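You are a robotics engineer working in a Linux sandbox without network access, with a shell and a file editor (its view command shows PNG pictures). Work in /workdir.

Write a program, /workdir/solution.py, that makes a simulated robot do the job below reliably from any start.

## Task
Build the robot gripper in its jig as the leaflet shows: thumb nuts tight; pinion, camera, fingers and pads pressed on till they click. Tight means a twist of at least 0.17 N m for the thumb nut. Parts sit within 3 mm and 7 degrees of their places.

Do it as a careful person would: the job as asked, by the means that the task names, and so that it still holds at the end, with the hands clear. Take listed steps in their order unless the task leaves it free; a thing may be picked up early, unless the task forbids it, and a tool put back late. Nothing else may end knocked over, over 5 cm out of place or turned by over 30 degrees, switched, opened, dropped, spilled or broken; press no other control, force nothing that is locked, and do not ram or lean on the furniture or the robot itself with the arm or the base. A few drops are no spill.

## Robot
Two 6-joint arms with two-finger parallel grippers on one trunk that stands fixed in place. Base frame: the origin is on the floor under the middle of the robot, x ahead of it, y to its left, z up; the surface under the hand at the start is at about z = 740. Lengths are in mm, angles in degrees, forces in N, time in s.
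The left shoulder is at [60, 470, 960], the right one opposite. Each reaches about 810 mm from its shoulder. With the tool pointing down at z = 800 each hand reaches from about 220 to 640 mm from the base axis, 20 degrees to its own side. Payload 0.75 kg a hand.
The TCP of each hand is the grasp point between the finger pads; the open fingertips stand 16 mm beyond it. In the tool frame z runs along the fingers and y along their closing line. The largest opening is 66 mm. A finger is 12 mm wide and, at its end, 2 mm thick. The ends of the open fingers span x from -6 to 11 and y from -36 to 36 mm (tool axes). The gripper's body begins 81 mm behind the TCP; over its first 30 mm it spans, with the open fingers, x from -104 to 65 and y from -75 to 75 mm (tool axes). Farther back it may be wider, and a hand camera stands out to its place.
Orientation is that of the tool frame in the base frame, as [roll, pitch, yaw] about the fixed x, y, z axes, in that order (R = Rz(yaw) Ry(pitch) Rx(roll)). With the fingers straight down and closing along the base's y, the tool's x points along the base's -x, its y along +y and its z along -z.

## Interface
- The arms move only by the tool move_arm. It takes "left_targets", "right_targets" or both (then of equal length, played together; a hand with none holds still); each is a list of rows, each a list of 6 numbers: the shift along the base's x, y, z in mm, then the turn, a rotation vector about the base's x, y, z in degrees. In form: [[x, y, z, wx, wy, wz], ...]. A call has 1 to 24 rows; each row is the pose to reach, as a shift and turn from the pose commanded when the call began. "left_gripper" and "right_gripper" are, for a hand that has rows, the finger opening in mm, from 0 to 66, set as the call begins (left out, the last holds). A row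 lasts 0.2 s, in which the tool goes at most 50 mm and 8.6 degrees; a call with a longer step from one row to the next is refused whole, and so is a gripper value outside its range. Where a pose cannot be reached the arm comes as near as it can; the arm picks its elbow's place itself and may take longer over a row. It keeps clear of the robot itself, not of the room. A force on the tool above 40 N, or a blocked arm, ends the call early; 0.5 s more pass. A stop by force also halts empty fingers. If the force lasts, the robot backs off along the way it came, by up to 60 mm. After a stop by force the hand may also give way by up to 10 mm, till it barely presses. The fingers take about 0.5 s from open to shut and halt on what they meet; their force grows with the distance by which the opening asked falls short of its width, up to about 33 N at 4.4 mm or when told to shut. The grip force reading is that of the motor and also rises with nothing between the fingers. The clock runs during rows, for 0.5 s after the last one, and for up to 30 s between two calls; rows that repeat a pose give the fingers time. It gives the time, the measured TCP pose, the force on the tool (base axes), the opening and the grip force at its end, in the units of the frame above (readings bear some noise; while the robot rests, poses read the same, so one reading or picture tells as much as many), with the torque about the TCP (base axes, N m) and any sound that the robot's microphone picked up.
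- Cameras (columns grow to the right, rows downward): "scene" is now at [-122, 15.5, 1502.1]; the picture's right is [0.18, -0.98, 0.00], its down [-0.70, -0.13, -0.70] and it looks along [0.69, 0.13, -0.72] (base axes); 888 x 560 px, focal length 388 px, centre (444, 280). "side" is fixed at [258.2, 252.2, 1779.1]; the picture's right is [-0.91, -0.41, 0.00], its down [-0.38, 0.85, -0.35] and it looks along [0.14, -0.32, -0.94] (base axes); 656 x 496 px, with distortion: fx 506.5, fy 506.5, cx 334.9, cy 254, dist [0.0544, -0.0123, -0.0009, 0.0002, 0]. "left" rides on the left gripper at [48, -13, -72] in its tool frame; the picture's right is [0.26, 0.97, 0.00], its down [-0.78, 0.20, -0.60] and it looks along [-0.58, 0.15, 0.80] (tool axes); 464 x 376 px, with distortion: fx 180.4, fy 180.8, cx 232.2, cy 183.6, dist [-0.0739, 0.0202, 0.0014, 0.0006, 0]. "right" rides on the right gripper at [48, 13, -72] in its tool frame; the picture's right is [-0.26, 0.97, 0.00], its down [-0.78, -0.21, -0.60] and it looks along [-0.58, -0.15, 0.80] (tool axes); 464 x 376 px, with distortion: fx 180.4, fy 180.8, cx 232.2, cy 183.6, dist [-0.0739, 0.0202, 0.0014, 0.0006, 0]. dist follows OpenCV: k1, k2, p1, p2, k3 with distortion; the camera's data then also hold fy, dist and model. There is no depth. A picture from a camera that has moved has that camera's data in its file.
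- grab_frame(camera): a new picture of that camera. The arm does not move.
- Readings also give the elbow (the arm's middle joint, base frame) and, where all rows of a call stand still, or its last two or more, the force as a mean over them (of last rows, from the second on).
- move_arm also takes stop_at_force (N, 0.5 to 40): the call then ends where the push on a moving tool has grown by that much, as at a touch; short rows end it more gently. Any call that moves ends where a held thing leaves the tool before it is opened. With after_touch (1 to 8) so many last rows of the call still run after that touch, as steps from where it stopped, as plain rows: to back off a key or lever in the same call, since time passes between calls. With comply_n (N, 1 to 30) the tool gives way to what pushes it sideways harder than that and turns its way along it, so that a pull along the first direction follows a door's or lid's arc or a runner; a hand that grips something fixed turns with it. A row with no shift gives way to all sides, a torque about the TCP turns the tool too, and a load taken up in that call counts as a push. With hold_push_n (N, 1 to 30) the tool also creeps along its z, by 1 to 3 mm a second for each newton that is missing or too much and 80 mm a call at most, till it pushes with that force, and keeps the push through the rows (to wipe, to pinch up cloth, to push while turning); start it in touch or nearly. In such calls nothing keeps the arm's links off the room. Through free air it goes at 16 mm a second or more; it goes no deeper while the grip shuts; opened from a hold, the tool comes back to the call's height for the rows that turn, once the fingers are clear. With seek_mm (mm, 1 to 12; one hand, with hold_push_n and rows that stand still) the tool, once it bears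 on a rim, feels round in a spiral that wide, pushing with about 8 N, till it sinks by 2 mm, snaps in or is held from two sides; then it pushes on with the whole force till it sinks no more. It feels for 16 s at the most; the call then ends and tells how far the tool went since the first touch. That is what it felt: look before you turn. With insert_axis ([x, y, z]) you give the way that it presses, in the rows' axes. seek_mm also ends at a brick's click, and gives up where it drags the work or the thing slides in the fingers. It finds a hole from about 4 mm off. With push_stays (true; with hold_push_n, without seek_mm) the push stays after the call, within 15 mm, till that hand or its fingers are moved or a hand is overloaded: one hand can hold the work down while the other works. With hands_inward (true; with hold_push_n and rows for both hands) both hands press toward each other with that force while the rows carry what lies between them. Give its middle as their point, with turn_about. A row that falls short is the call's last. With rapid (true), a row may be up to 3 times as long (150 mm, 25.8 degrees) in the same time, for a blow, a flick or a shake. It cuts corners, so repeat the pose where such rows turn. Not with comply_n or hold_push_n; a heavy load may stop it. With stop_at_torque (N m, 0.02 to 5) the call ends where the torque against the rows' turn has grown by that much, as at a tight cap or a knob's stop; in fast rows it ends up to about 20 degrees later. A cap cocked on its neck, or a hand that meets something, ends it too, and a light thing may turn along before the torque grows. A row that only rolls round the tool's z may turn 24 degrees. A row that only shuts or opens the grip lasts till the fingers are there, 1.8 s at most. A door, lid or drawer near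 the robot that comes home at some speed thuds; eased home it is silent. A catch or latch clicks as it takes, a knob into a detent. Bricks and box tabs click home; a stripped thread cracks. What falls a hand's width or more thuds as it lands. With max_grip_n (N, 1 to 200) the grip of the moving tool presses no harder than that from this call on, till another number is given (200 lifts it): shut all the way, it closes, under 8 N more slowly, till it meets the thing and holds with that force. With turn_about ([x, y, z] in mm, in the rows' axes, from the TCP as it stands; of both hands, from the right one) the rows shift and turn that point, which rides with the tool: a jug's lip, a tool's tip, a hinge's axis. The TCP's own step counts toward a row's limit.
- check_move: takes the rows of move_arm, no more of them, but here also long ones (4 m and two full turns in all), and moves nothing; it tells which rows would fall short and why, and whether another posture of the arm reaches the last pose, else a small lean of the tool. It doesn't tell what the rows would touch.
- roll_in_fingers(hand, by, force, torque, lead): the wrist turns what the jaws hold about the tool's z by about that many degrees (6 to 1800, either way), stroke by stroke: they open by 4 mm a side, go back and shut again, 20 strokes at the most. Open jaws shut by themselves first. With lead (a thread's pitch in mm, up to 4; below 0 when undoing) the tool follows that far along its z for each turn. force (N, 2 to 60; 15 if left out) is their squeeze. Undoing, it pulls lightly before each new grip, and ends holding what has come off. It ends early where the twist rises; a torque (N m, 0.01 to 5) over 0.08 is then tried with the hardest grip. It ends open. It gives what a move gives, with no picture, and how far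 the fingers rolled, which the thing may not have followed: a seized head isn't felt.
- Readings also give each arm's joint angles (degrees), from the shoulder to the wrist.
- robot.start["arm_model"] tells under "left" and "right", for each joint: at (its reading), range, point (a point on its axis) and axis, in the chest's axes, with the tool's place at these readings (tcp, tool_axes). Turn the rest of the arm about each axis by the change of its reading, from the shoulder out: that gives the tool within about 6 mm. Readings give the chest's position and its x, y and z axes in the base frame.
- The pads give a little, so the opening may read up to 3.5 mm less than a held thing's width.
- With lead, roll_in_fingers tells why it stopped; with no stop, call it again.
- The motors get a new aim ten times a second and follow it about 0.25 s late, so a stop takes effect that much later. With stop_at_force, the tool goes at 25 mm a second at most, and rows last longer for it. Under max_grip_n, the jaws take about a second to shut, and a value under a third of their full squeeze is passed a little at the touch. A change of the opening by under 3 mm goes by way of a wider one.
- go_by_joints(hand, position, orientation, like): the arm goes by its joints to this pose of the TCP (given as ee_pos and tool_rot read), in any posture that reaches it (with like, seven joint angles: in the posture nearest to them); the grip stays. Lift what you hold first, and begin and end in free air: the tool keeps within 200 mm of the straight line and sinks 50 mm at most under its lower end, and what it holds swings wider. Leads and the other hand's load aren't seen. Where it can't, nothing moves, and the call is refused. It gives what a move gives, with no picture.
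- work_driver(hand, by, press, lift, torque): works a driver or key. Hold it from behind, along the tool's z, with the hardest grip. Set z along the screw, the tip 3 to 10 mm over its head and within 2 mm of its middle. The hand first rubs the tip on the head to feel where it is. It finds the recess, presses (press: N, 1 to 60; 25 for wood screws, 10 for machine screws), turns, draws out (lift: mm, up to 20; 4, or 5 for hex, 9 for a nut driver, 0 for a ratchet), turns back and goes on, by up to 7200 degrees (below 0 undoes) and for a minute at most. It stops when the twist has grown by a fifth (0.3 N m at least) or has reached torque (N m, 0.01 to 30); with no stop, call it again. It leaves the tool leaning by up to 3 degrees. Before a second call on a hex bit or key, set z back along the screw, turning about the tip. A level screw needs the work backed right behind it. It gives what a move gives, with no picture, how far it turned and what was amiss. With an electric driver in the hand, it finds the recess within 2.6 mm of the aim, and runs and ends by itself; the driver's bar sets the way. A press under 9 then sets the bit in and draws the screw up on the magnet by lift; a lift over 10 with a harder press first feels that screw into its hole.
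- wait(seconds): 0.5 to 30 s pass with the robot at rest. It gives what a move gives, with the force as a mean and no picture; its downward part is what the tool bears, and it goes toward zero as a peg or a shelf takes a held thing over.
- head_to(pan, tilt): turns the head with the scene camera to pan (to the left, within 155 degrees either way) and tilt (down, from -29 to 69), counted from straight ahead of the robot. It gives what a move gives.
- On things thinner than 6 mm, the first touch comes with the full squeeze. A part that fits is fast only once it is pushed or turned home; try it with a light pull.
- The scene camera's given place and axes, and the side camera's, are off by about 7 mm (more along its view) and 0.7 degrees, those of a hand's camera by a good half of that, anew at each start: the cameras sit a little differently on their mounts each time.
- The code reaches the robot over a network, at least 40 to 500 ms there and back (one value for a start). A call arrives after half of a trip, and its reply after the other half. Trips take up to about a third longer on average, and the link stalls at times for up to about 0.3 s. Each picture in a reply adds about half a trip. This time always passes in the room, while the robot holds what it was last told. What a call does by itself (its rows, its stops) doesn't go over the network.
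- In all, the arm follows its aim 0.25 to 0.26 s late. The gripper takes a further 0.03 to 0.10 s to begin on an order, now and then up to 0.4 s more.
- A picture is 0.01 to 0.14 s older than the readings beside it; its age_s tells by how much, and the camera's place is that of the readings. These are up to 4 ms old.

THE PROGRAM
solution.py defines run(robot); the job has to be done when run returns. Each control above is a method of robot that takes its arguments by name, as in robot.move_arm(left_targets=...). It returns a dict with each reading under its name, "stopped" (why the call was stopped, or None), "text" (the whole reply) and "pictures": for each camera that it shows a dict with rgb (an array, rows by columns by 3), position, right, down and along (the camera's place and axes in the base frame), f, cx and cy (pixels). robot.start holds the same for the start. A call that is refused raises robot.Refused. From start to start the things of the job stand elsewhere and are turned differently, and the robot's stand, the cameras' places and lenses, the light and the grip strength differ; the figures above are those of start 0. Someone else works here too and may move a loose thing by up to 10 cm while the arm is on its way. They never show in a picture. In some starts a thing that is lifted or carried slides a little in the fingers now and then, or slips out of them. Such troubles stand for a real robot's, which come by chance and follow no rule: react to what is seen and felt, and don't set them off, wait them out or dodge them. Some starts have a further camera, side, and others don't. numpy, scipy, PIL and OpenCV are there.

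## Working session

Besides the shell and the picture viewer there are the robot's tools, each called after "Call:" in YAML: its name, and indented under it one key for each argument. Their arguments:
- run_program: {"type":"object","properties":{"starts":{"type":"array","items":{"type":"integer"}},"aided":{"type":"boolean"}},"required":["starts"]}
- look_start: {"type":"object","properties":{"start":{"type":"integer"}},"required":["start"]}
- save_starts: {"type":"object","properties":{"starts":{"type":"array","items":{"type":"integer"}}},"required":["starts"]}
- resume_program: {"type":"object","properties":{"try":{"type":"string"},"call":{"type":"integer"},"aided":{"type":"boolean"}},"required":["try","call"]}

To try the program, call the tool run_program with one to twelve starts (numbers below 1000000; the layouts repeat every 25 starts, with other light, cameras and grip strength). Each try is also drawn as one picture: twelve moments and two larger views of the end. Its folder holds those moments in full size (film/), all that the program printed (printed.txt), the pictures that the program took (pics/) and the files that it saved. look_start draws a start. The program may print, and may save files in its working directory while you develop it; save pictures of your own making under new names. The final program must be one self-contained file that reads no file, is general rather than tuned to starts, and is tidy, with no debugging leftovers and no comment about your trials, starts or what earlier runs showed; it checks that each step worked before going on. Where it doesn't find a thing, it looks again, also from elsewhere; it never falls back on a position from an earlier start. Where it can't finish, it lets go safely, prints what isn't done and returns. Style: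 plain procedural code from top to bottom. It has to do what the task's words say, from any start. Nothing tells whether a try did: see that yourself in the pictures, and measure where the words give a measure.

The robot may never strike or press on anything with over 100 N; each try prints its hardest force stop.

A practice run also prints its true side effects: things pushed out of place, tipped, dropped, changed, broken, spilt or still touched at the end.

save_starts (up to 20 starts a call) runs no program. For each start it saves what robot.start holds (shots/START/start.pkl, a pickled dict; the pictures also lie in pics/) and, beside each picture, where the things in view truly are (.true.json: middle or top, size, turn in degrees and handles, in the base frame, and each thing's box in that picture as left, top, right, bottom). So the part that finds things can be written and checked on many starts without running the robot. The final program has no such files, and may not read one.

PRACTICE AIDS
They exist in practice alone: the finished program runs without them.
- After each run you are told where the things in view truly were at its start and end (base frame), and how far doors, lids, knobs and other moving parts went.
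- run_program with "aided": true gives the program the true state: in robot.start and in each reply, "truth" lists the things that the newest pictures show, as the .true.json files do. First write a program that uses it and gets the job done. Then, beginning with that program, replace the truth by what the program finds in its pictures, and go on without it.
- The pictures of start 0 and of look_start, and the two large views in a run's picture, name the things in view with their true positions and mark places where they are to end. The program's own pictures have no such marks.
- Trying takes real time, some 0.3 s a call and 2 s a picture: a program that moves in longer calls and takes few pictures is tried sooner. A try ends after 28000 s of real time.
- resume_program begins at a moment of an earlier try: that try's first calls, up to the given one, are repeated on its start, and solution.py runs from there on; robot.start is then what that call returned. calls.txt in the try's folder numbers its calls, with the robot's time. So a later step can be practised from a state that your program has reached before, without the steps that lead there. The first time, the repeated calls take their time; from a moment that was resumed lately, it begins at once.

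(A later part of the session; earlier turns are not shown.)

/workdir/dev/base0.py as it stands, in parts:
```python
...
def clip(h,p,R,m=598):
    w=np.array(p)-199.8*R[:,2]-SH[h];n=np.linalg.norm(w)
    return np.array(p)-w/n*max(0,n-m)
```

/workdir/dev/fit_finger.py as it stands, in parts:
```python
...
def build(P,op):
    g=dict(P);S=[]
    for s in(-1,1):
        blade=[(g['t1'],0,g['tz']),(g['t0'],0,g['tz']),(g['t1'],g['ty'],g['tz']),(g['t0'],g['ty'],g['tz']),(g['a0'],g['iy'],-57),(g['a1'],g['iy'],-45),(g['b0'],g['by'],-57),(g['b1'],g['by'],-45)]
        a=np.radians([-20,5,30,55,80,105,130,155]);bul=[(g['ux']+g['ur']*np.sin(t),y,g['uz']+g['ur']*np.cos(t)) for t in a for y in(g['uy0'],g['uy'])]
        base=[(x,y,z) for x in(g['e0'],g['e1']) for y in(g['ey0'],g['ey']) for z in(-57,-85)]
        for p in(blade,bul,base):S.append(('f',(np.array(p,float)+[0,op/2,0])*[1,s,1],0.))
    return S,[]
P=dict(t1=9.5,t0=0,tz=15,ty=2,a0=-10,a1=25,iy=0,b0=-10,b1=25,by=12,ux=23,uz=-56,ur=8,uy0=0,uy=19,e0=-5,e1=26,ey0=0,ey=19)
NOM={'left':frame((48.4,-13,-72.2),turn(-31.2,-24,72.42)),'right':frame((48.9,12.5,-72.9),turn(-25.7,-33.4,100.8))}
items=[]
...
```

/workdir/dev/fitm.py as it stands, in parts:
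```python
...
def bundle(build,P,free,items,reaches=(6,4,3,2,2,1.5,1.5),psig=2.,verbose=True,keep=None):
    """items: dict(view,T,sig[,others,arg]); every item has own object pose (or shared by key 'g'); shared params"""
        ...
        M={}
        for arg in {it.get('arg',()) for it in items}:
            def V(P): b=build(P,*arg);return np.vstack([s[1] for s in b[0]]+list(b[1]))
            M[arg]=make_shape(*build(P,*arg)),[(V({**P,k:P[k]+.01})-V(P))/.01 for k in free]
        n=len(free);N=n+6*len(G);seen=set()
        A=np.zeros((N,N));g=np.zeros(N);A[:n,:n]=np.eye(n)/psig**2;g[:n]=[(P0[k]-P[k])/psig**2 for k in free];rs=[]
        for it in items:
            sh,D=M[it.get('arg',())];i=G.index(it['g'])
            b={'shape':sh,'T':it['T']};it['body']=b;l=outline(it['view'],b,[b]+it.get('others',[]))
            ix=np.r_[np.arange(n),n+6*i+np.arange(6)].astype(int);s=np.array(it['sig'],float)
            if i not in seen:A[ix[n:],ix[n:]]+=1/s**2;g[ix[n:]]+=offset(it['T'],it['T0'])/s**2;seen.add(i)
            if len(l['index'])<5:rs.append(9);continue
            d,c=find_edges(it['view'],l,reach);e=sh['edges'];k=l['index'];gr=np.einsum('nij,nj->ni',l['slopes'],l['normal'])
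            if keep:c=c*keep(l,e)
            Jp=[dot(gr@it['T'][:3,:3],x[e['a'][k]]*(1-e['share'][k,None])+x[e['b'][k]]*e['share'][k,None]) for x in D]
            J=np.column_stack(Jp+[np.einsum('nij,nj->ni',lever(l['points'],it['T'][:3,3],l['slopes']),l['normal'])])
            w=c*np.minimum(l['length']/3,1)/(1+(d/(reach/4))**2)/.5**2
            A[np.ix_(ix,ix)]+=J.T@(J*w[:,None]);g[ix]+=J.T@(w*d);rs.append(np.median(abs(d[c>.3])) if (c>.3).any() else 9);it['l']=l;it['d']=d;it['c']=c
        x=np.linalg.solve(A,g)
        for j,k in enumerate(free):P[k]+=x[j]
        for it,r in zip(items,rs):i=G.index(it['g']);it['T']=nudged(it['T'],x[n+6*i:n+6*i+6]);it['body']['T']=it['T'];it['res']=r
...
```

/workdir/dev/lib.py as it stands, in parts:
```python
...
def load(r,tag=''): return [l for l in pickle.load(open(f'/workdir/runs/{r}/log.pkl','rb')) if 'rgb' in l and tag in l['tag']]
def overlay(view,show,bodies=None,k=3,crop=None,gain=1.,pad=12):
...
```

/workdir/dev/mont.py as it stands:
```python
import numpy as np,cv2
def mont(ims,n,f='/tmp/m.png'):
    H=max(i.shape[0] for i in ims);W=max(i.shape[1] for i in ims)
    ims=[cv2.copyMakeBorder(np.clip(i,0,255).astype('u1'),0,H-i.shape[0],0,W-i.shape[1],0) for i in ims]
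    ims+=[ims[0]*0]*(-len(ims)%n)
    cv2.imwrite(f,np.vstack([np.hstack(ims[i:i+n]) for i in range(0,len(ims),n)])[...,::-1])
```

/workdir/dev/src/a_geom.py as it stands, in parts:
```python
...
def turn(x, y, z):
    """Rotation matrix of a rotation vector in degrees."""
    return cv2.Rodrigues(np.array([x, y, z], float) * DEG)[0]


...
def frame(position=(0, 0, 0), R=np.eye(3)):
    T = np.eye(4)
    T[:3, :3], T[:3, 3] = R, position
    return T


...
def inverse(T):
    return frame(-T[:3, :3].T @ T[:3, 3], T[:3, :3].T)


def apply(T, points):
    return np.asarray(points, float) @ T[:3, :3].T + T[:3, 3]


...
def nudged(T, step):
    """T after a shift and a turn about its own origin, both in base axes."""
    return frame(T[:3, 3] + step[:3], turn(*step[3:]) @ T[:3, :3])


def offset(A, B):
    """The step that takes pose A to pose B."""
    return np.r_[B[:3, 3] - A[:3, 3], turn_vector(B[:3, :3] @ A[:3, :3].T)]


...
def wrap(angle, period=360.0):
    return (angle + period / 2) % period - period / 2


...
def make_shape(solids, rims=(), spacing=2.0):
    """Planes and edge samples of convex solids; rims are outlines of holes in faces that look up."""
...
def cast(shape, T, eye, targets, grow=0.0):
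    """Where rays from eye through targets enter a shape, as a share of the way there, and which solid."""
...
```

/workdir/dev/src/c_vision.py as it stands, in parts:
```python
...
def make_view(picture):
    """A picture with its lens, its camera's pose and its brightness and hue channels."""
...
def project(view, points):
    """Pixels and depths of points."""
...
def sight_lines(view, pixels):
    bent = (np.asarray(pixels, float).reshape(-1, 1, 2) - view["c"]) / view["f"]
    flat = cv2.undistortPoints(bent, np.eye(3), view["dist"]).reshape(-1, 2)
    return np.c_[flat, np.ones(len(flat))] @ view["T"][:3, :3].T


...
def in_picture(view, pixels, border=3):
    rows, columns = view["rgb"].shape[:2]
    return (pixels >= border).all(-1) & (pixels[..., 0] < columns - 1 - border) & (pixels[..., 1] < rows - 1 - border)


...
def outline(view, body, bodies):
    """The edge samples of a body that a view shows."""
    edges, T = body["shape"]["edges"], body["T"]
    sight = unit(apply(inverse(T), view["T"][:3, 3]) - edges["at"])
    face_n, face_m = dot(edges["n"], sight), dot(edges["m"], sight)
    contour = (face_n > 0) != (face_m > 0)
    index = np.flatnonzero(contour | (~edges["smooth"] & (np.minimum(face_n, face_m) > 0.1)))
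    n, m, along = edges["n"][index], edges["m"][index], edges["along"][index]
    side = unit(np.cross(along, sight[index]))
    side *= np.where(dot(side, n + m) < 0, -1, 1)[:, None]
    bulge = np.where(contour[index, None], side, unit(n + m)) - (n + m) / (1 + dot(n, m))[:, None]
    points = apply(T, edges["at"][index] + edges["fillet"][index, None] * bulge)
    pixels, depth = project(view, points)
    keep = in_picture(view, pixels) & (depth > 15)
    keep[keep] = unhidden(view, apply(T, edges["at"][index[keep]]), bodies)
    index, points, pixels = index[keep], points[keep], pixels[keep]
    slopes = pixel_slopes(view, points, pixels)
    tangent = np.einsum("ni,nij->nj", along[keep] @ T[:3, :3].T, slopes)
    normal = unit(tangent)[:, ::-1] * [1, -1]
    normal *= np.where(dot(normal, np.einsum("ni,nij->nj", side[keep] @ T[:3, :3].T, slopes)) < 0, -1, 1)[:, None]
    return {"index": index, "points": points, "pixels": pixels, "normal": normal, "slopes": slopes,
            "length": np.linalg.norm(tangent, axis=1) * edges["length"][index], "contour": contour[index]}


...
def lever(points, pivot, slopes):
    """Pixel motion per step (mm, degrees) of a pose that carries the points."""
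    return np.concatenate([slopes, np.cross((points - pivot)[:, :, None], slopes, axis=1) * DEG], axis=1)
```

View /tmp/m.png

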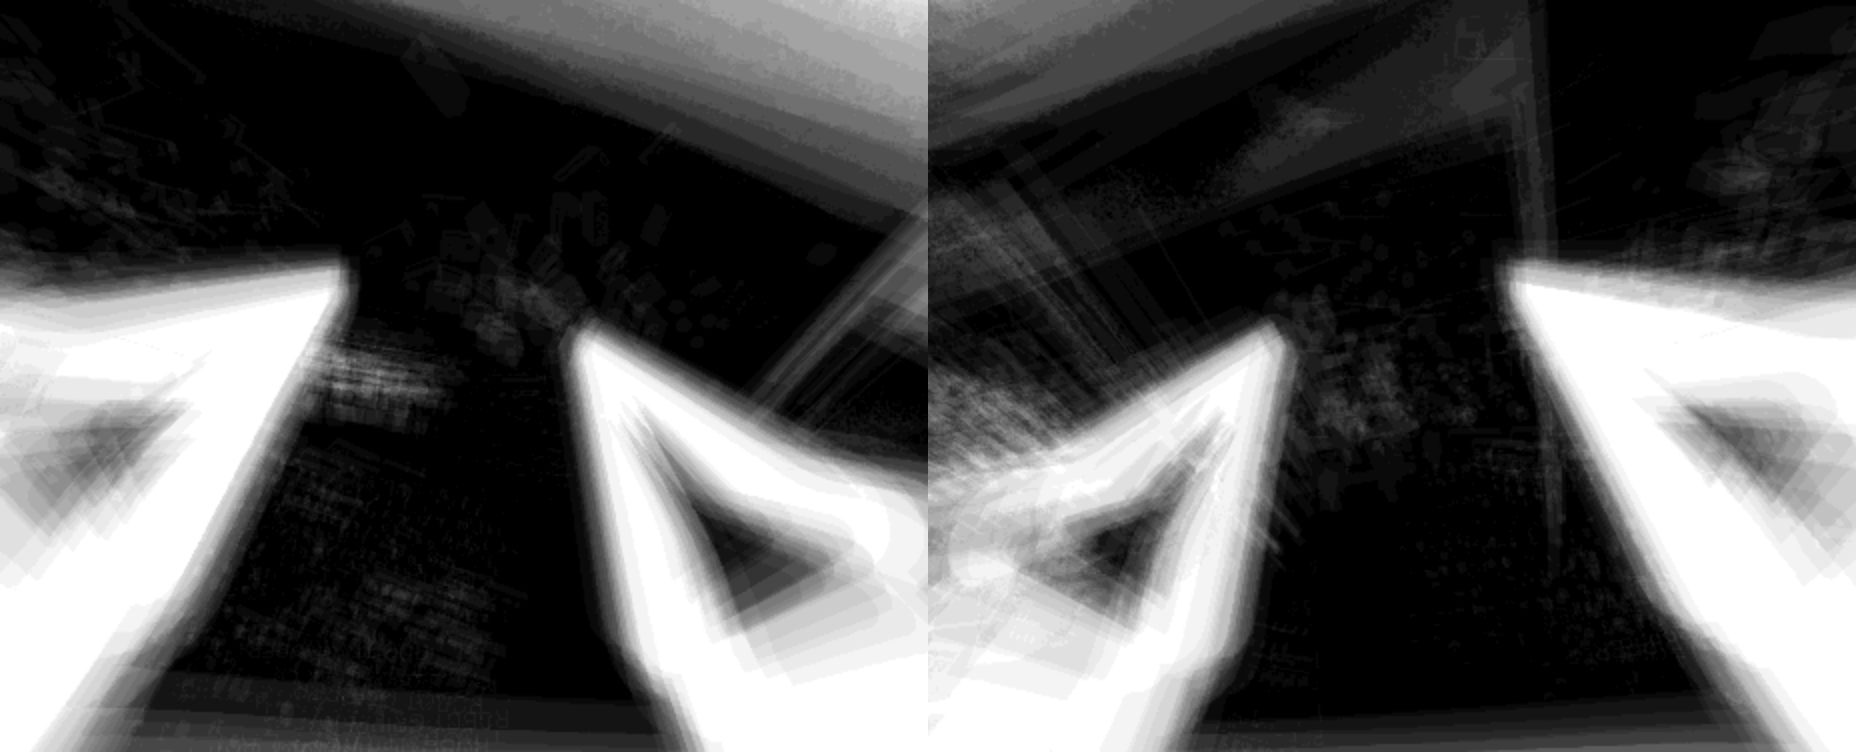

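```bash
cd /workdir/dev && cat >> src/c_vision.py <<'E'
def edge_distances(view):
    """For eight edge directions, each pixel's distance from the nearest edge that runs so."""
    if "distances" not in view:
        image = 16 * np.sqrt(cv2.GaussianBlur(view["soft"], (0, 0), 0.8) + 6)
        dx, dy = cv2.Sobel(image, -1, 1, 0), cv2.Sobel(image, -1, 0, 1)
        xx, yy, xy = dot(dx, dx), dot(dy, dy), dot(dx, dy)
        angle, strength = np.arctan2(2 * xy, xx - yy) / 2, 8 * np.hypot(xx - yy, 2 * xy) ** 0.5
        floor = max(2.6 * np.median(strength[::3, ::3]), 150)
        edge = cv2.Canny((strength * np.cos(angle)).astype(np.int16), (strength * np.sin(angle)).astype(np.int16),
                         floor, 1.8 * floor, L2gradient=True) > 0
        view["distances"] = np.array([
            cv2.distanceTransform((~(edge & (abs(wrap(angle / DEG - 22.5 * k, 180)) < 24))).astype(np.uint8), cv2.DIST_L2, 3)
            for k in range(8)]).clip(0, 100)
    return view["distances"]


def match(view, line, poses, blur):
    """How well an outline meets the picture's edges after each of many rigid motions, from 0 to 1."""
    points = line["points"] @ poses[:, :3, :3].transpose(0, 2, 1) + poses[:, None, :3, 3]
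    pixels = project(view, points)[0]
    shown = in_picture(view, pixels, 1)
    column, row = np.rint(pixels * shown[..., None]).astype(int).transpose(2, 0, 1)
    direction = np.rint(np.arctan2(line["normal"][:, 1], line["normal"][:, 0]) * 8 / np.pi).astype(int) % 8
    near = 1 / (1 + (edge_distances(view)[direction, row, column] / blur) ** 2)
    return np.where(shown, near, 0.3) @ line["length"] / line["length"].sum()


def motions(steps, pivot):
    """Rigid motions that shift by steps[:, :3] and turn by steps[:, 3:] about a pivot."""
    poses = np.tile(np.eye(4), (len(steps), 1, 1))
    poses[:, :3, :3] = Rotation.from_rotvec(steps[:, 3:] * DEG).as_matrix()
    poses[:, :3, 3] = pivot + steps[:, :3] - poses[:, :3, :3] @ pivot
    return poses


def search(view, group, bodies, pivot, spread, count=1500):
    """The rigid motion of a group of bodies, within a spread, that best lays their outlines on the picture."""
    lines = [outline(view, body, bodies) for body in group]
    line = {key: np.concatenate([one[key] for one in lines]) for key in ("points", "normal", "length", "slopes")}
    if line["length"].sum() < 10:
        return np.eye(4), 0.0
    picked = np.searchsorted(np.cumsum(line["length"]), (np.arange(90) + 0.5) / 90 * line["length"].sum())
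    line = {key: value[picked] for key, value in line.items()} | {"length": np.ones(90)}
    spread = np.diag(spread) if np.ndim(spread) == 1 else spread
    J = np.einsum("nij,nj->ni", lever(line["points"], pivot, line["slopes"]), line["normal"]) @ spread
    effect, axes = np.linalg.eigh(J.T @ J / len(J))
    blur = max(np.sqrt(effect.sum()) / 3, 1.5)
    guesses = RANDOM.normal(size=(count, spread.shape[1]))
    while True:
        fit = match(view, line, motions(guesses @ spread.T, pivot), min(blur, 6.0))
        order = np.argsort(0.004 * dot(guesses, guesses) - fit)[:max(len(guesses) // 12, 20)]
        if blur < 1.3:
            return motions(guesses[order[:1]] @ spread.T, pivot)[0], fit[order[0]]
        blur *= 0.72
        jitter = RANDOM.normal(size=(len(order), 9, len(axes))) / np.sqrt(4 + 2.5 * effect / blur ** 2) @ axes.T
        jitter[:, 0] = 0
        guesses = (guesses[order, None] + jitter).reshape(-1, len(axes))


RANDOM = np.random.default_rng(0)


E
sed -i '/^if __name__/,$d' fit_finger.py; cat >> fit_finger.py <<'E'
import time
def coarse():
    sh=make_shape(*build(P,66));G={};t=time.time();sc=[]
    for it in items[:50]:
        b={'shape':sh,'T':np.eye(4)};M,s=search(it['view'],[b],[b],it['view']['T'][:3,3],[2.5,2.5,2.5,.5,.5,.5]);G[it['g']]=M;sc.append(s)
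    print(np.percentile(sc,[0,50,100]),time.time()-t)
    for it in items:it['T']=G[it['g']].copy();it['T0']=np.eye(4)
kp=lambda l,e:l['contour']*1.
coarse();bundle(build,P,list(P),items,(12,10,8,6,5,4,3),keep=kp,psig=5);coarse();bundle(build,P,list(P),items,keep=kp,psig=5)
X=np.array([offset(NOM[it['h']],inverse(it['T'])@NOM[it['h']]) for it in items[:50]]);print(X[::2].mean(0),X[1::2].mean(0),X[::2].std(0),X[1::2].std(0))
mont([overlay(it['view'],[it['body']],k=2,crop=(0,100,464,376),gain=1.6) for it in [items[i] for i in(0,3,51,52)]],2)
E
rm /tmp/m.png; python3 fit_finger.py
```

```text
[0.3  0.35 0.39] 6.099440574645996
t1=8.09(0.4),t0=-1.35(0.4),tz=15.22,ty=2.77,a0=-19.27(0.4),a1=18.92(0.7),iy=3.19,b0=-32.04(0.4),b1=22.91(0.4),by=21.28,ux=21.04(0.4),uz=-54.36,ur=9.46,uy0=1.51,uy=21.70,e0=-11.57(0.4),e1=26.16(0.4),ey0=3.43,ey=18.46(0.2) 
res [0.1  0.48 0.69 1.37] 66
[0.32 0.43 0.47] 2.3361594676971436
t1=8.11(0.4),t0=-1.63(0.4),tz=14.71,ty=2.17,a0=-25.51(0.4),a1=18.87(0.9),iy=6.31,b0=-40.29(0.4),b1=20.68(0.4),by=27.32,ux=19.48(0.4),uz=-54.40,ur=10.06,uy0=3.26,uy=24.09,e0=-17.40(0.4),e1=24.19(0.4),ey0=6.98,ey=20.58 
res [0.08 0.14 0.25 0.62] 66
[ 0.82  0.56 -2.35  0.18 -0.18  0.09] [-0.02  0.67 -2.09 -0.15 -0.14  0.03] [3.35 2.13 3.58 0.2  0.22 0.21] [3.56 2.3  3.46 0.32 0.26 0.31]
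```

View /tmp/m.png

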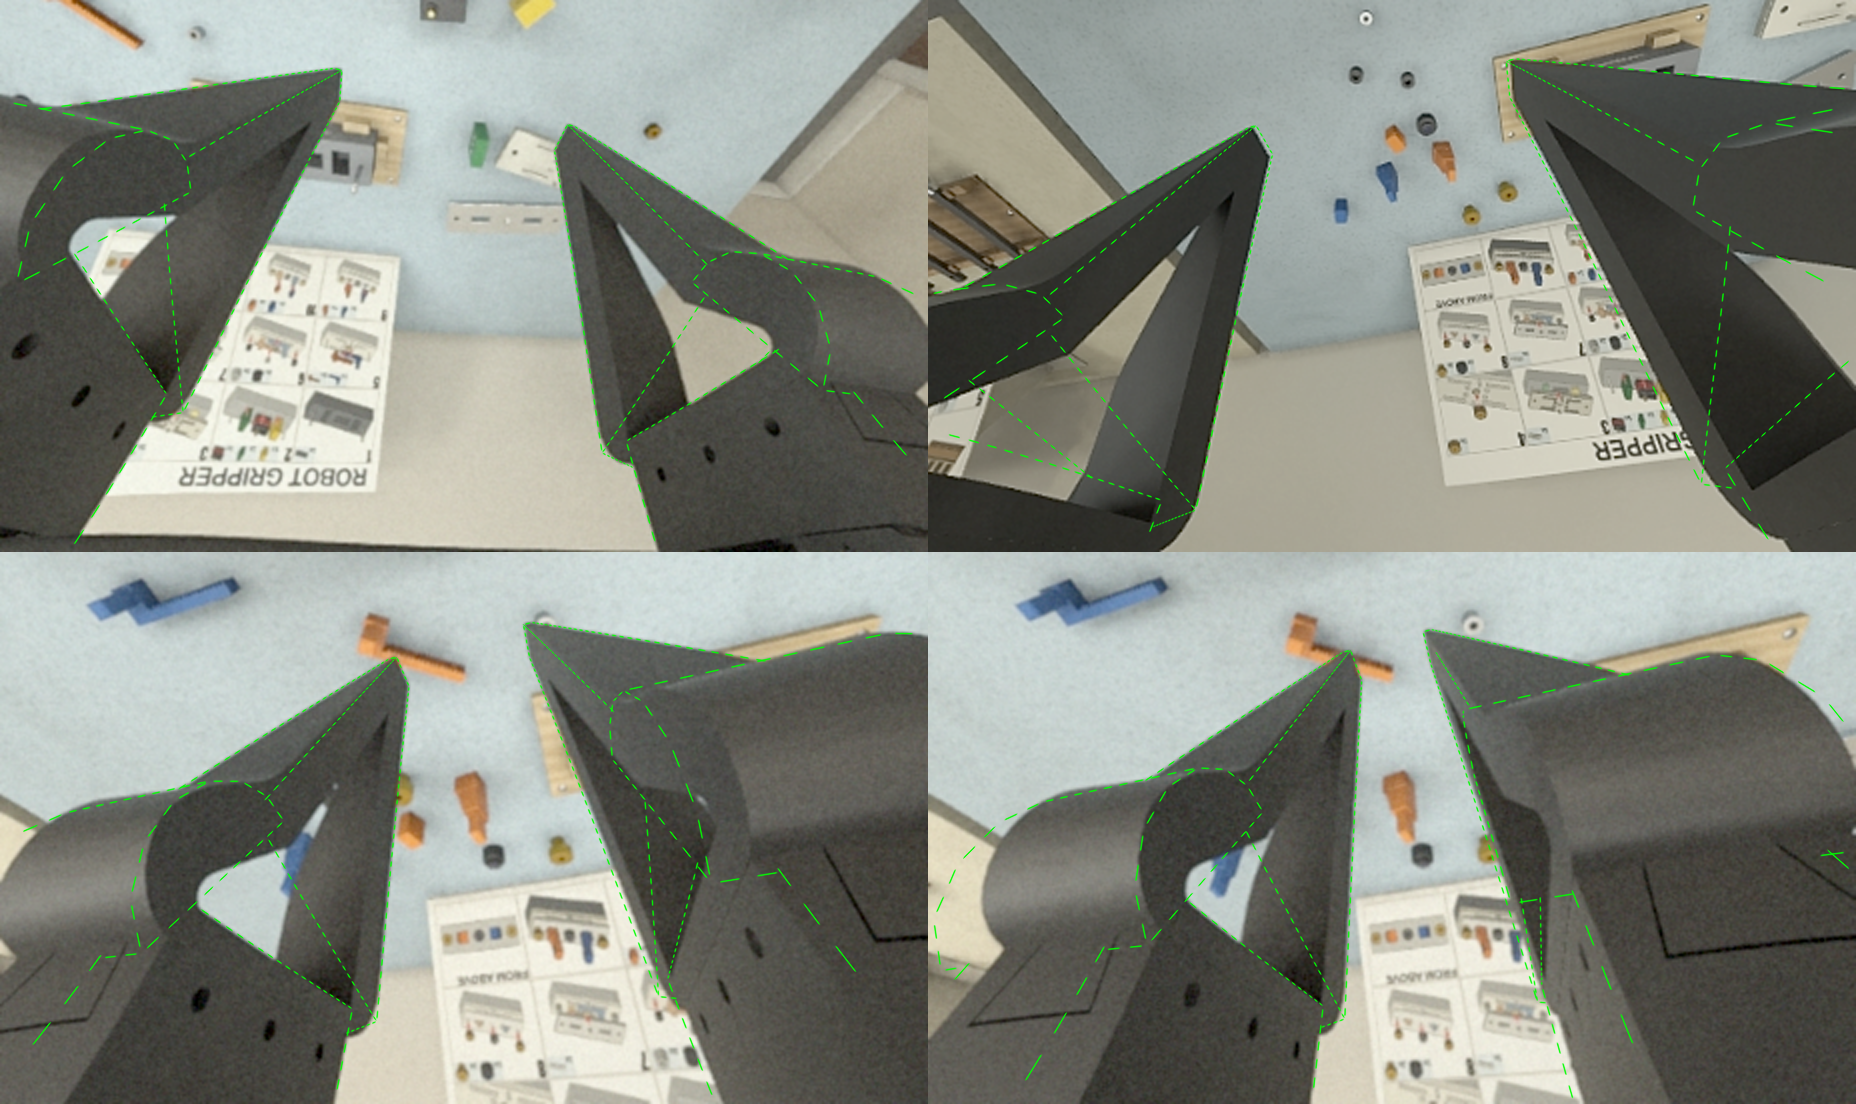

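```bash
cd /workdir/dev && cat > /tmp/t.py <<'E'
import sys;sys.path.insert(0,'/workdir/dev')
from lib import *
from scipy.optimize import least_squares
O=[(65.9,(0,0),-1,dict(top=(345,119),low=(358,147),apex=(331,177),cor=(269,461),d1=(80,459),d2=(165,485),d3=(227,504))),
(65.9,(0,0),1,dict(top=(585,57),low=(587,92),apex=(618,110),cor=(787,410),d2=(906,423),d3=(851,458))),
(35.1,(928,0),-1,dict(top=(1324,106),low=(1336,133),apex=(1315,163),cor=(1278,454),d1=(1129,447),d2=(1197,478),d3=(1247,499),s1=(1016,467))),
(35.1,(928,0),1,dict(top=(1454,71),low=(1461,104),apex=(1476,128),cor=(1600,423),d1=(1682,390),d2=(1652,438),d3=(1632,470),s1=(1804,388))),
(20,(0,552),-1,dict(top=(423,651),apex=(415,710),cor=(393,1003),d1=(264,994),d2=(325,1027),d3=(368,1049),s1=(161,1011),s2=(41,1025),bo=(75,947))),
(20,(0,552),1,dict(top=(498,630),d1=(656,957),d2=(647,1002),s1=(738,957))),
(0,(928,552),-1,dict(d1=(1297,988),d2=(1342,1021),d3=(1374,1045),s1=(1210,1003),s2=(1079,1013),bo=(1091,936),bi=(1268,918))),
(0,(928,552),1,dict(s1=(1486,980),s2=(1688,954),bo=(1682,860),bi=(1429,897)))]
N=list(dict.fromkeys(k for o in O for k in o[3]));v=make_view(load('005_start0','fing')[0]);T0=frame((48.9,12.5,-72.9),turn(-25.7,-33.4,100.8))
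def f(x):
    v['T']=nudged(T0,x[:6]);X=x[6:].reshape(-1,3);r=list(x[:6]/[30,30,30,10,.1,10])+[(X[0,0]+X[1,0])/2-3.4,X[0,2]-15.7]
    for op,o,s,d in O:
        for k,u in d.items(): r+=list(project(v,(X[N.index(k)]+[0,op/2,0])*[1,s,1])[0]-((np.array(u)-o)/2+[0,100]-.5))
    return r
x0=np.r_[np.zeros(6),[8,0,16,-1,0,16,3,0,-4],np.tile([10,3,-60],len(N)-3)]
s=least_squares(f,x0,loss='soft_l1');print(s.x[:6],s.fun.std());print(dict(zip(N,s.x[6:].reshape(-1,3))))
E
python3 /tmp/t.py
```

```text
[-2.08 -2.28 -0.27 -0.56 -0.   -0.57] 0.7706705485494909
{'top': array([ 8.25,  0.31, 15.7 ]), 'low': array([-1.44,  0.46, 15.91]), 'apex': array([ 2.52,  1.68, -3.55]), 'cor': array([-16.72,   7.09, -55.82]), 'd1': array([ 12.74,   7.23, -62.47]), 'd2': array([  0.97,   7.27, -62.46]), 'd3': array([-10.58,   7.12, -62.46]), 's1': array([ 20.71,   9.74, -65.55]), 's2': array([ 20.54,  21.33, -65.53]), 'bo': array([ 20.78,  24.26, -60.01]), 'bi': array([ 20.83,   6.52, -59.97])}
```

```bash
cd /workdir/dev && python3 - <<'E'
s=open('fit_finger.py').read()
a=s.index('P=dict(t1');b=s.index('\n',a)
s=s[:a]+"P=dict(t1=8.25,t0=-1.44,tz=15.8,ty0=.3,ty=2,a0=-25,a1=17,iy=6.7,b0=-22,b1=17,by=24,ux=16,uz=-53,ur=8.5,uy0=6.2,uy=24.3,e0=-17,e1=20.7,ey0=7.1,ey=24.3)"+s[b:]
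s=s.replace("(g['t1'],0,g['tz']),(g['t0'],0,g['tz'])","(g['t1'],g['ty0'],g['tz']),(g['t0'],g['ty0'],g['tz'])").replace("(g['a1'],g['iy'],-45),(g['b0'],g['by'],-57),(g['b1'],g['by'],-45)","(g['a1'],g['ty0']+(g['iy']-g['ty0'])*(g['tz']+45)/(g['tz']+57),-45),(g['a0'],g['by'],-57),(g['a1'],g['by'],-45)")
s=s.replace("list(P),items,(12,10,8,6,5,4,3)","F,items,(8,6,5,4,3)").replace("list(P),items","F,items").replace("kp=lambda","F=[k for k in P if k not in('t1','tz','e1','b0','b1')]\nkp=lambda")
s+="\npickle.dump({it['g']:inverse(it['T'])@NOM[it['h']] for it in items},open('mounts.pkl','wb'))\n"
open('fit_finger.py','w').write(s)
E
rm /tmp/m.png; python3 fit_finger.py
```

```text
[0.24 0.32 0.35] 4.150822877883911
t0=-0.62,ty0=0.13,ty=3.87,a0=-24.91,a1=20.00,iy=6.77,by=24.35,ux=17.34,uz=-53.18,ur=9.09,uy0=5.61,uy=24.39,e0=-16.23,ey0=7.03,ey=25.60 
res [0.28 0.65 1.   2.15] 66
[0.3  0.37 0.45] 2.1400976181030273
t0=-1.25,ty0=0.44,ty=2.36,a0=-25.36,a1=21.36,iy=6.95,by=25.65,ux=18.16,uz=-53.18,ur=9.28,uy0=5.40,uy=24.54,e0=-17.20,ey0=7.58,ey=26.18 
res [0.12 0.28 0.39 0.71] 66
[ 0.86 -0.2  -3.25 -0.08  0.11 -0.03] [ 0.51  0.41 -3.02 -0.1   0.03 -0.03] [2.96 2.34 2.49 0.25 0.42 0.47] [3.34 2.39 2.07 0.45 0.42 0.52]
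```

View /tmp/m.png

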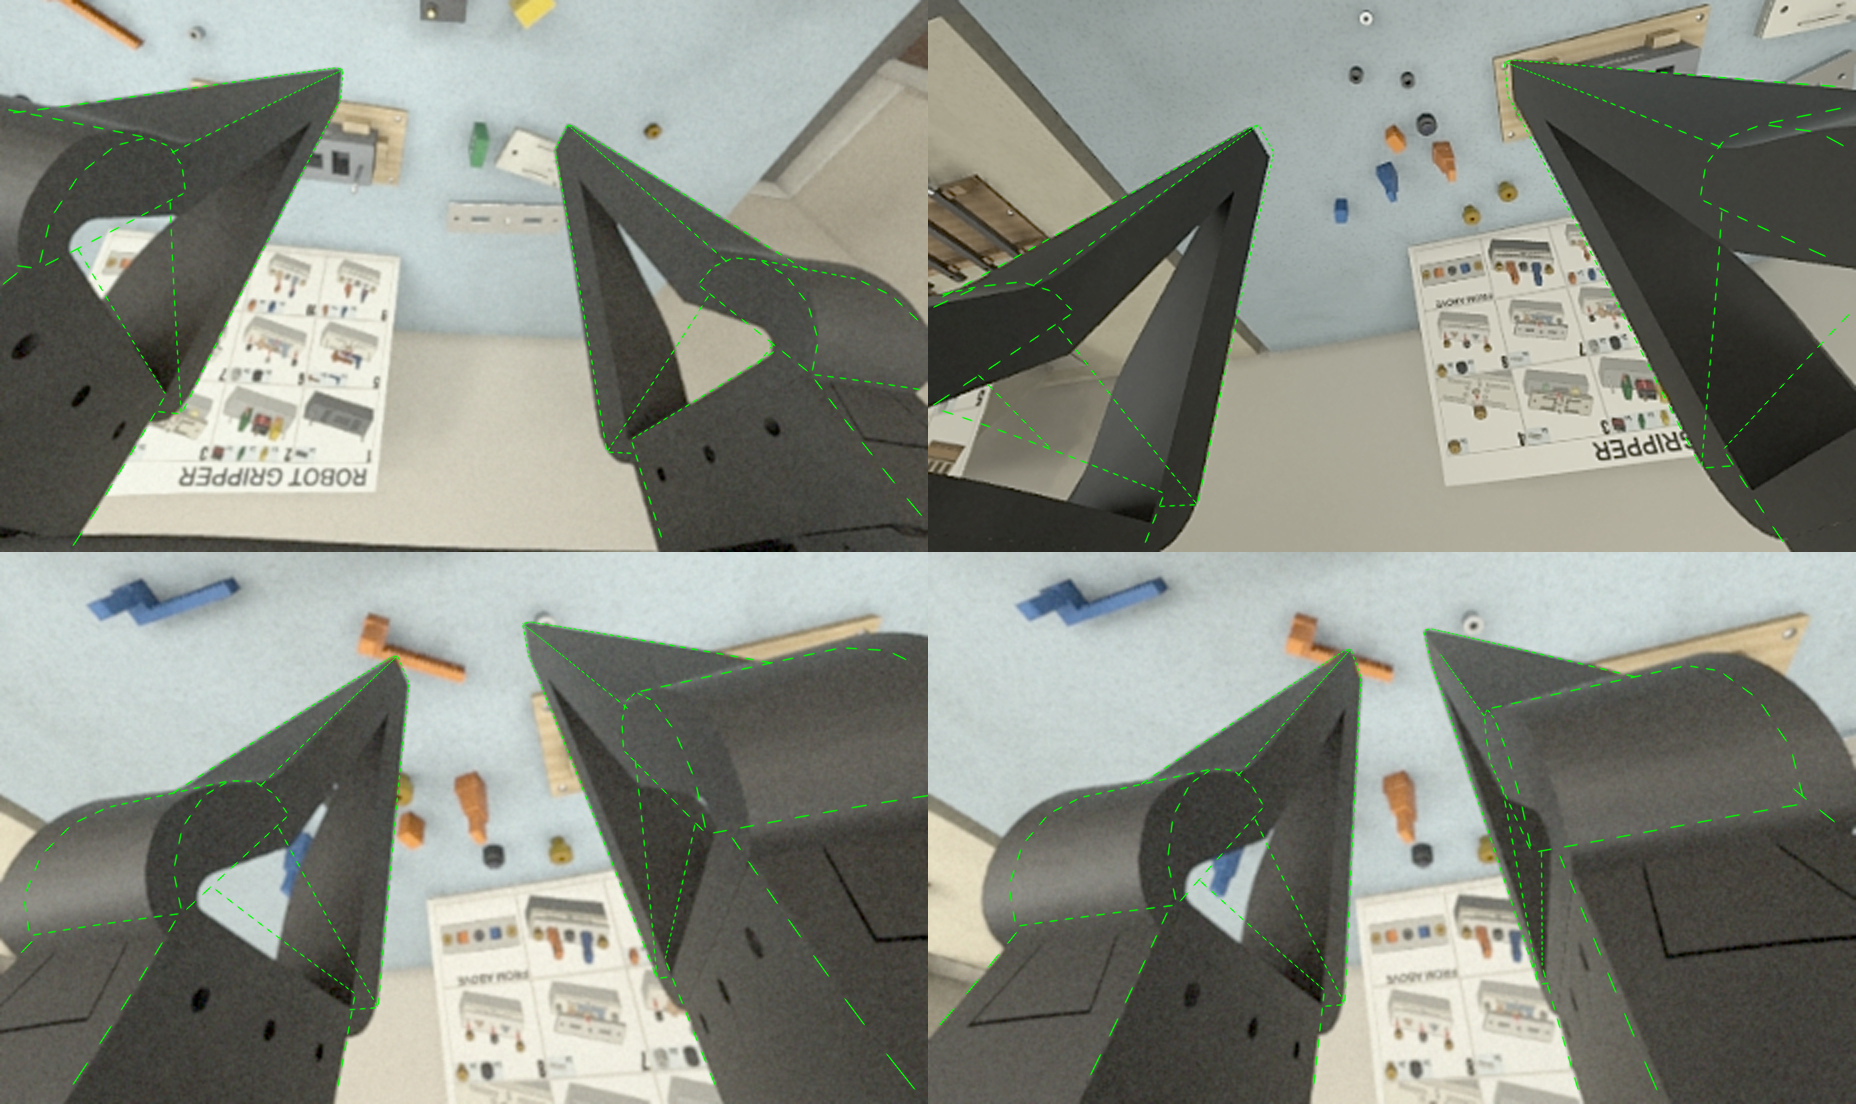

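```bash
cd /workdir/dev && python3 - <<'E'
s=open('src/c_vision.py').read()
s=s.replace("""    index, points, pixels = index[keep], points[keep], pixels[keep]
""","""    if body.get("silhouette"):
        keep &= np.isinf(cast(body["shape"], T, view["T"][:3, 3], apply(T, edges["at"][index] + 0.2 * side))[0])
    index, points, pixels = index[keep], points[keep], pixels[keep]
""")
open('src/c_vision.py','w').write(s)
s=open('fitm.py').read()
s=s.replace("b={'shape':sh,'T':it['T']}","b={'shape':sh,'T':it['T'],'silhouette':it.get('sil')}")
open('fitm.py','w').write(s)
s=open('fit_finger.py').read()
s=s.replace("g=g,h=h","g=g,h=h,sil=True").replace("'T':np.eye(4)}","'T':np.eye(4),'silhouette':True}").replace("[1:5]","[1:6]").replace("2.5,2.5,2.5","3,3,3")
s=s.replace("np.radians([-20,5,30,55,80,105,130,155])","np.radians(np.arange(-10,170,15))")
a=s.index('coarse();bundle');b=s.index('\n',a)
s=s[:a]+"""I=[dict(it,T=NOM['right']@inverse(nudged(NOM['right'],np.array([-2.08,-2.28,-.27,-.56,0,-.57]))),sig=[.001]*6) for it in items if it['g']==(0,'right')]
bundle(build,P,F,I,(14,12,10,8,6,5,4,3,2,2),keep=kp,psig=5)
coarse();bundle(build,P,[],items,(10,8,6,5,4,3),keep=kp);bundle(build,P,F,items,keep=kp,psig=5)"""+s[b:]
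s=s.replace("(0,3,51,52)]],2","(0,3,52,58)]],2").replace("k=2,crop","k=1.5,crop")
open('fit_finger.py','w').write(s)
E
rm /tmp/m.png; python3 fit_finger.py
```

```text
t0=-0.89,ty0=-0.23,ty=1.74,a0=-27.51,a1=20.55,iy=7.24,by=28.12(0.2),ux=18.66(0.2),uz=-53.87,ur=6.70,uy0=5.99,uy=24.86,e0=-16.04,ey0=6.41,ey=24.43 
res [0.23 0.42 0.57 1.17] 6
[0.62 0.74 0.82] 5.336726665496826
 
res [0.09 0.16 0.22 1.36] 70
t0=-1.62,ty0=0.14,ty=2.00,a0=-27.67,a1=20.35,iy=7.22,by=28.32,ux=17.98,uz=-53.54,ur=6.94,uy0=6.44,uy=25.78,e0=-18.75,ey0=7.63,ey=24.16 
res [0.05 0.08 0.11 1.19] 70
[ 0.42  0.08 -2.06  0.02  0.22 -0.03] [-0.46  0.95 -1.63 -0.09  0.26  0.09] [3.39 2.24 3.59 0.18 0.21 0.21] [3.7  2.29 3.72 0.29 0.25 0.25]
```

View /tmp/m.png

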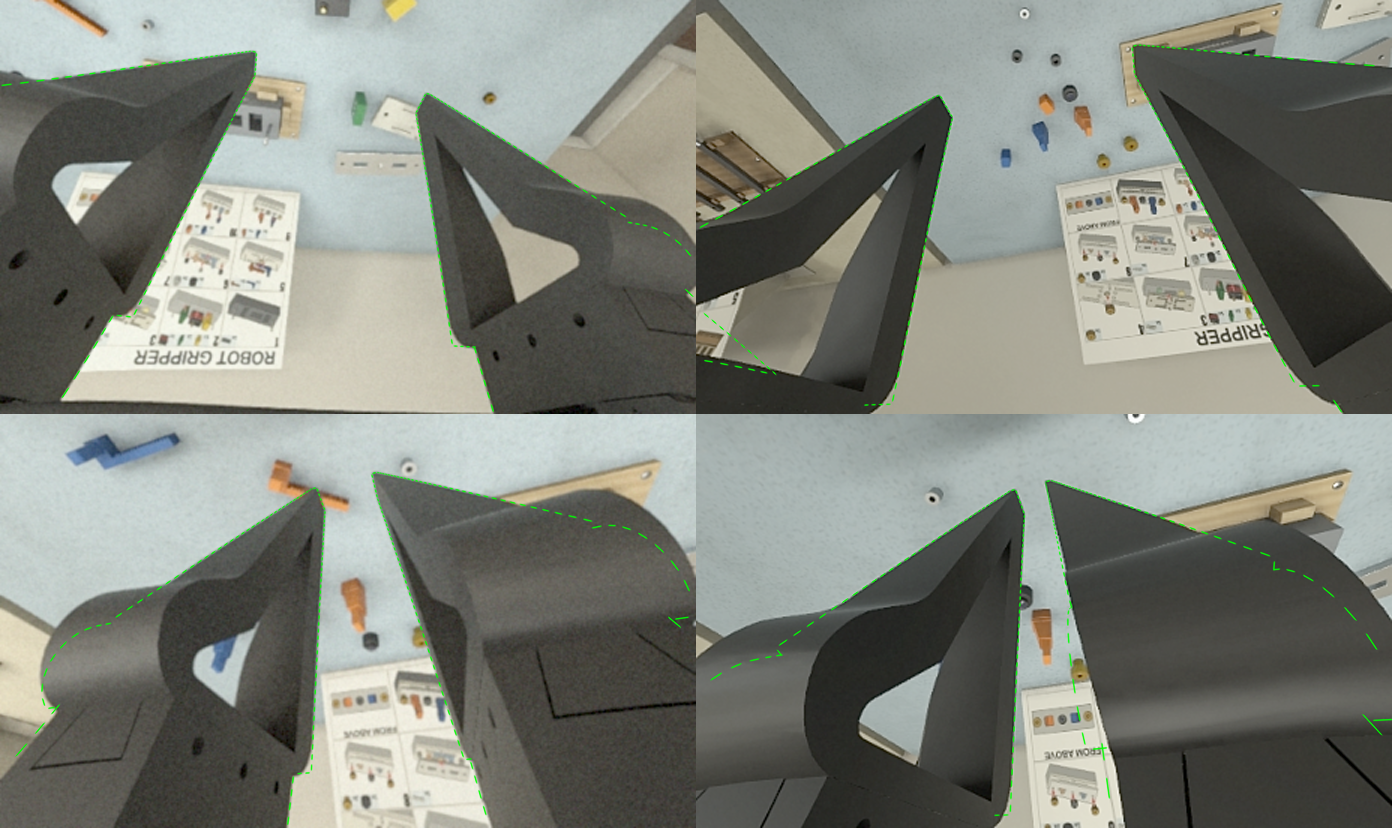

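```bash
cd /workdir/dev && cat > /tmp/t.py <<'E'
import sys;sys.path.insert(0,'/workdir/dev')
from lib import *
M=pickle.load(open('mounts.pkl','rb'))
v=make_view(load('005_start0','fing')[0]);v['T']=M[0,'right'];print(v['T'][:3,3],M[1,'right'][:3,3])
for y,U in((-16.5,[(330,765),(300,772),(270,774),(240,790),(218,825),(211,865),(218,900),(232,925)]),(-34.3,[(160,790),(110,803),(75,838),(55,885),(58,920),(75,947)])):
    d=sight_lines(v,(np.array(U)-[0,552])/2+[0,100]-.5);e=v['T'][:3,3];print((e+d*((y-e[1])/d[:,1:2]))[:,[0,2]].round(1).tolist())
E
python3 /tmp/t.py
```

```text
[ 46.26  11.6  -73.44] [ 43.73  14.56 -65.94]
[[16.6, -35.5], [21.0, -41.3], [24.7, -45.3], [26.9, -49.6], [26.8, -53.8], [25.3, -56.8], [22.9, -58.7], [20.3, -59.6]]
[[24.4, -43.3], [27.7, -48.2], [27.7, -52.8], [25.9, -56.7], [23.4, -58.8], [20.5, -60.0]]
```

```bash
cd /workdir/dev && sed -i 's/^P=dict(t1.*/P=dict(t1=8.25,t0=-1.5,tz=15.8,ty0=.14,ty=2,a0=-27,a1=20.3,iy=7.2,b0=-22,b1=17,by=28.3,ux=18.5,uz=-51.4,ur=8.8,uy0=6.4,uy=24.3,e0=-17.5,e1=20.7,ey0=7.2,ey=24.3)/; s/k=1.5,crop/k=1,crop/' fit_finger.py && python3 fit_finger.py && cp /tmp/m.png /tmp/m1.png
```

```text
t0=-0.89,ty0=-0.22,ty=1.71,a0=-27.51,a1=20.04,iy=7.24,by=29.34(0.2),ux=17.84,uz=-50.21,ur=9.73,uy0=5.93,uy=25.86,e0=-16.17,ey0=6.47,ey=24.43 
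res [0.21 0.35 0.41 1.12] 6
[0.57 0.75 0.82] 4.6411895751953125
 
res [0.1  0.23 0.34 1.49] 70
t0=-1.63,ty0=0.12,ty=1.97,a0=-27.54,a1=20.58,iy=7.30,by=28.46,ux=17.48,uz=-50.00,ur=9.88,uy0=6.29,uy=26.62,e0=-18.68,ey0=7.77,ey=24.46 
res [0.05 0.09 0.13 1.23] 70
[ 0.75  0.01 -1.73 -0.01 -0.03 -0.05] [-0.12  1.03 -1.37 -0.05  0.01  0.11] [3.39 2.25 3.59 0.18 0.21 0.21] [3.7  2.32 3.56 0.29 0.25 0.25]
```

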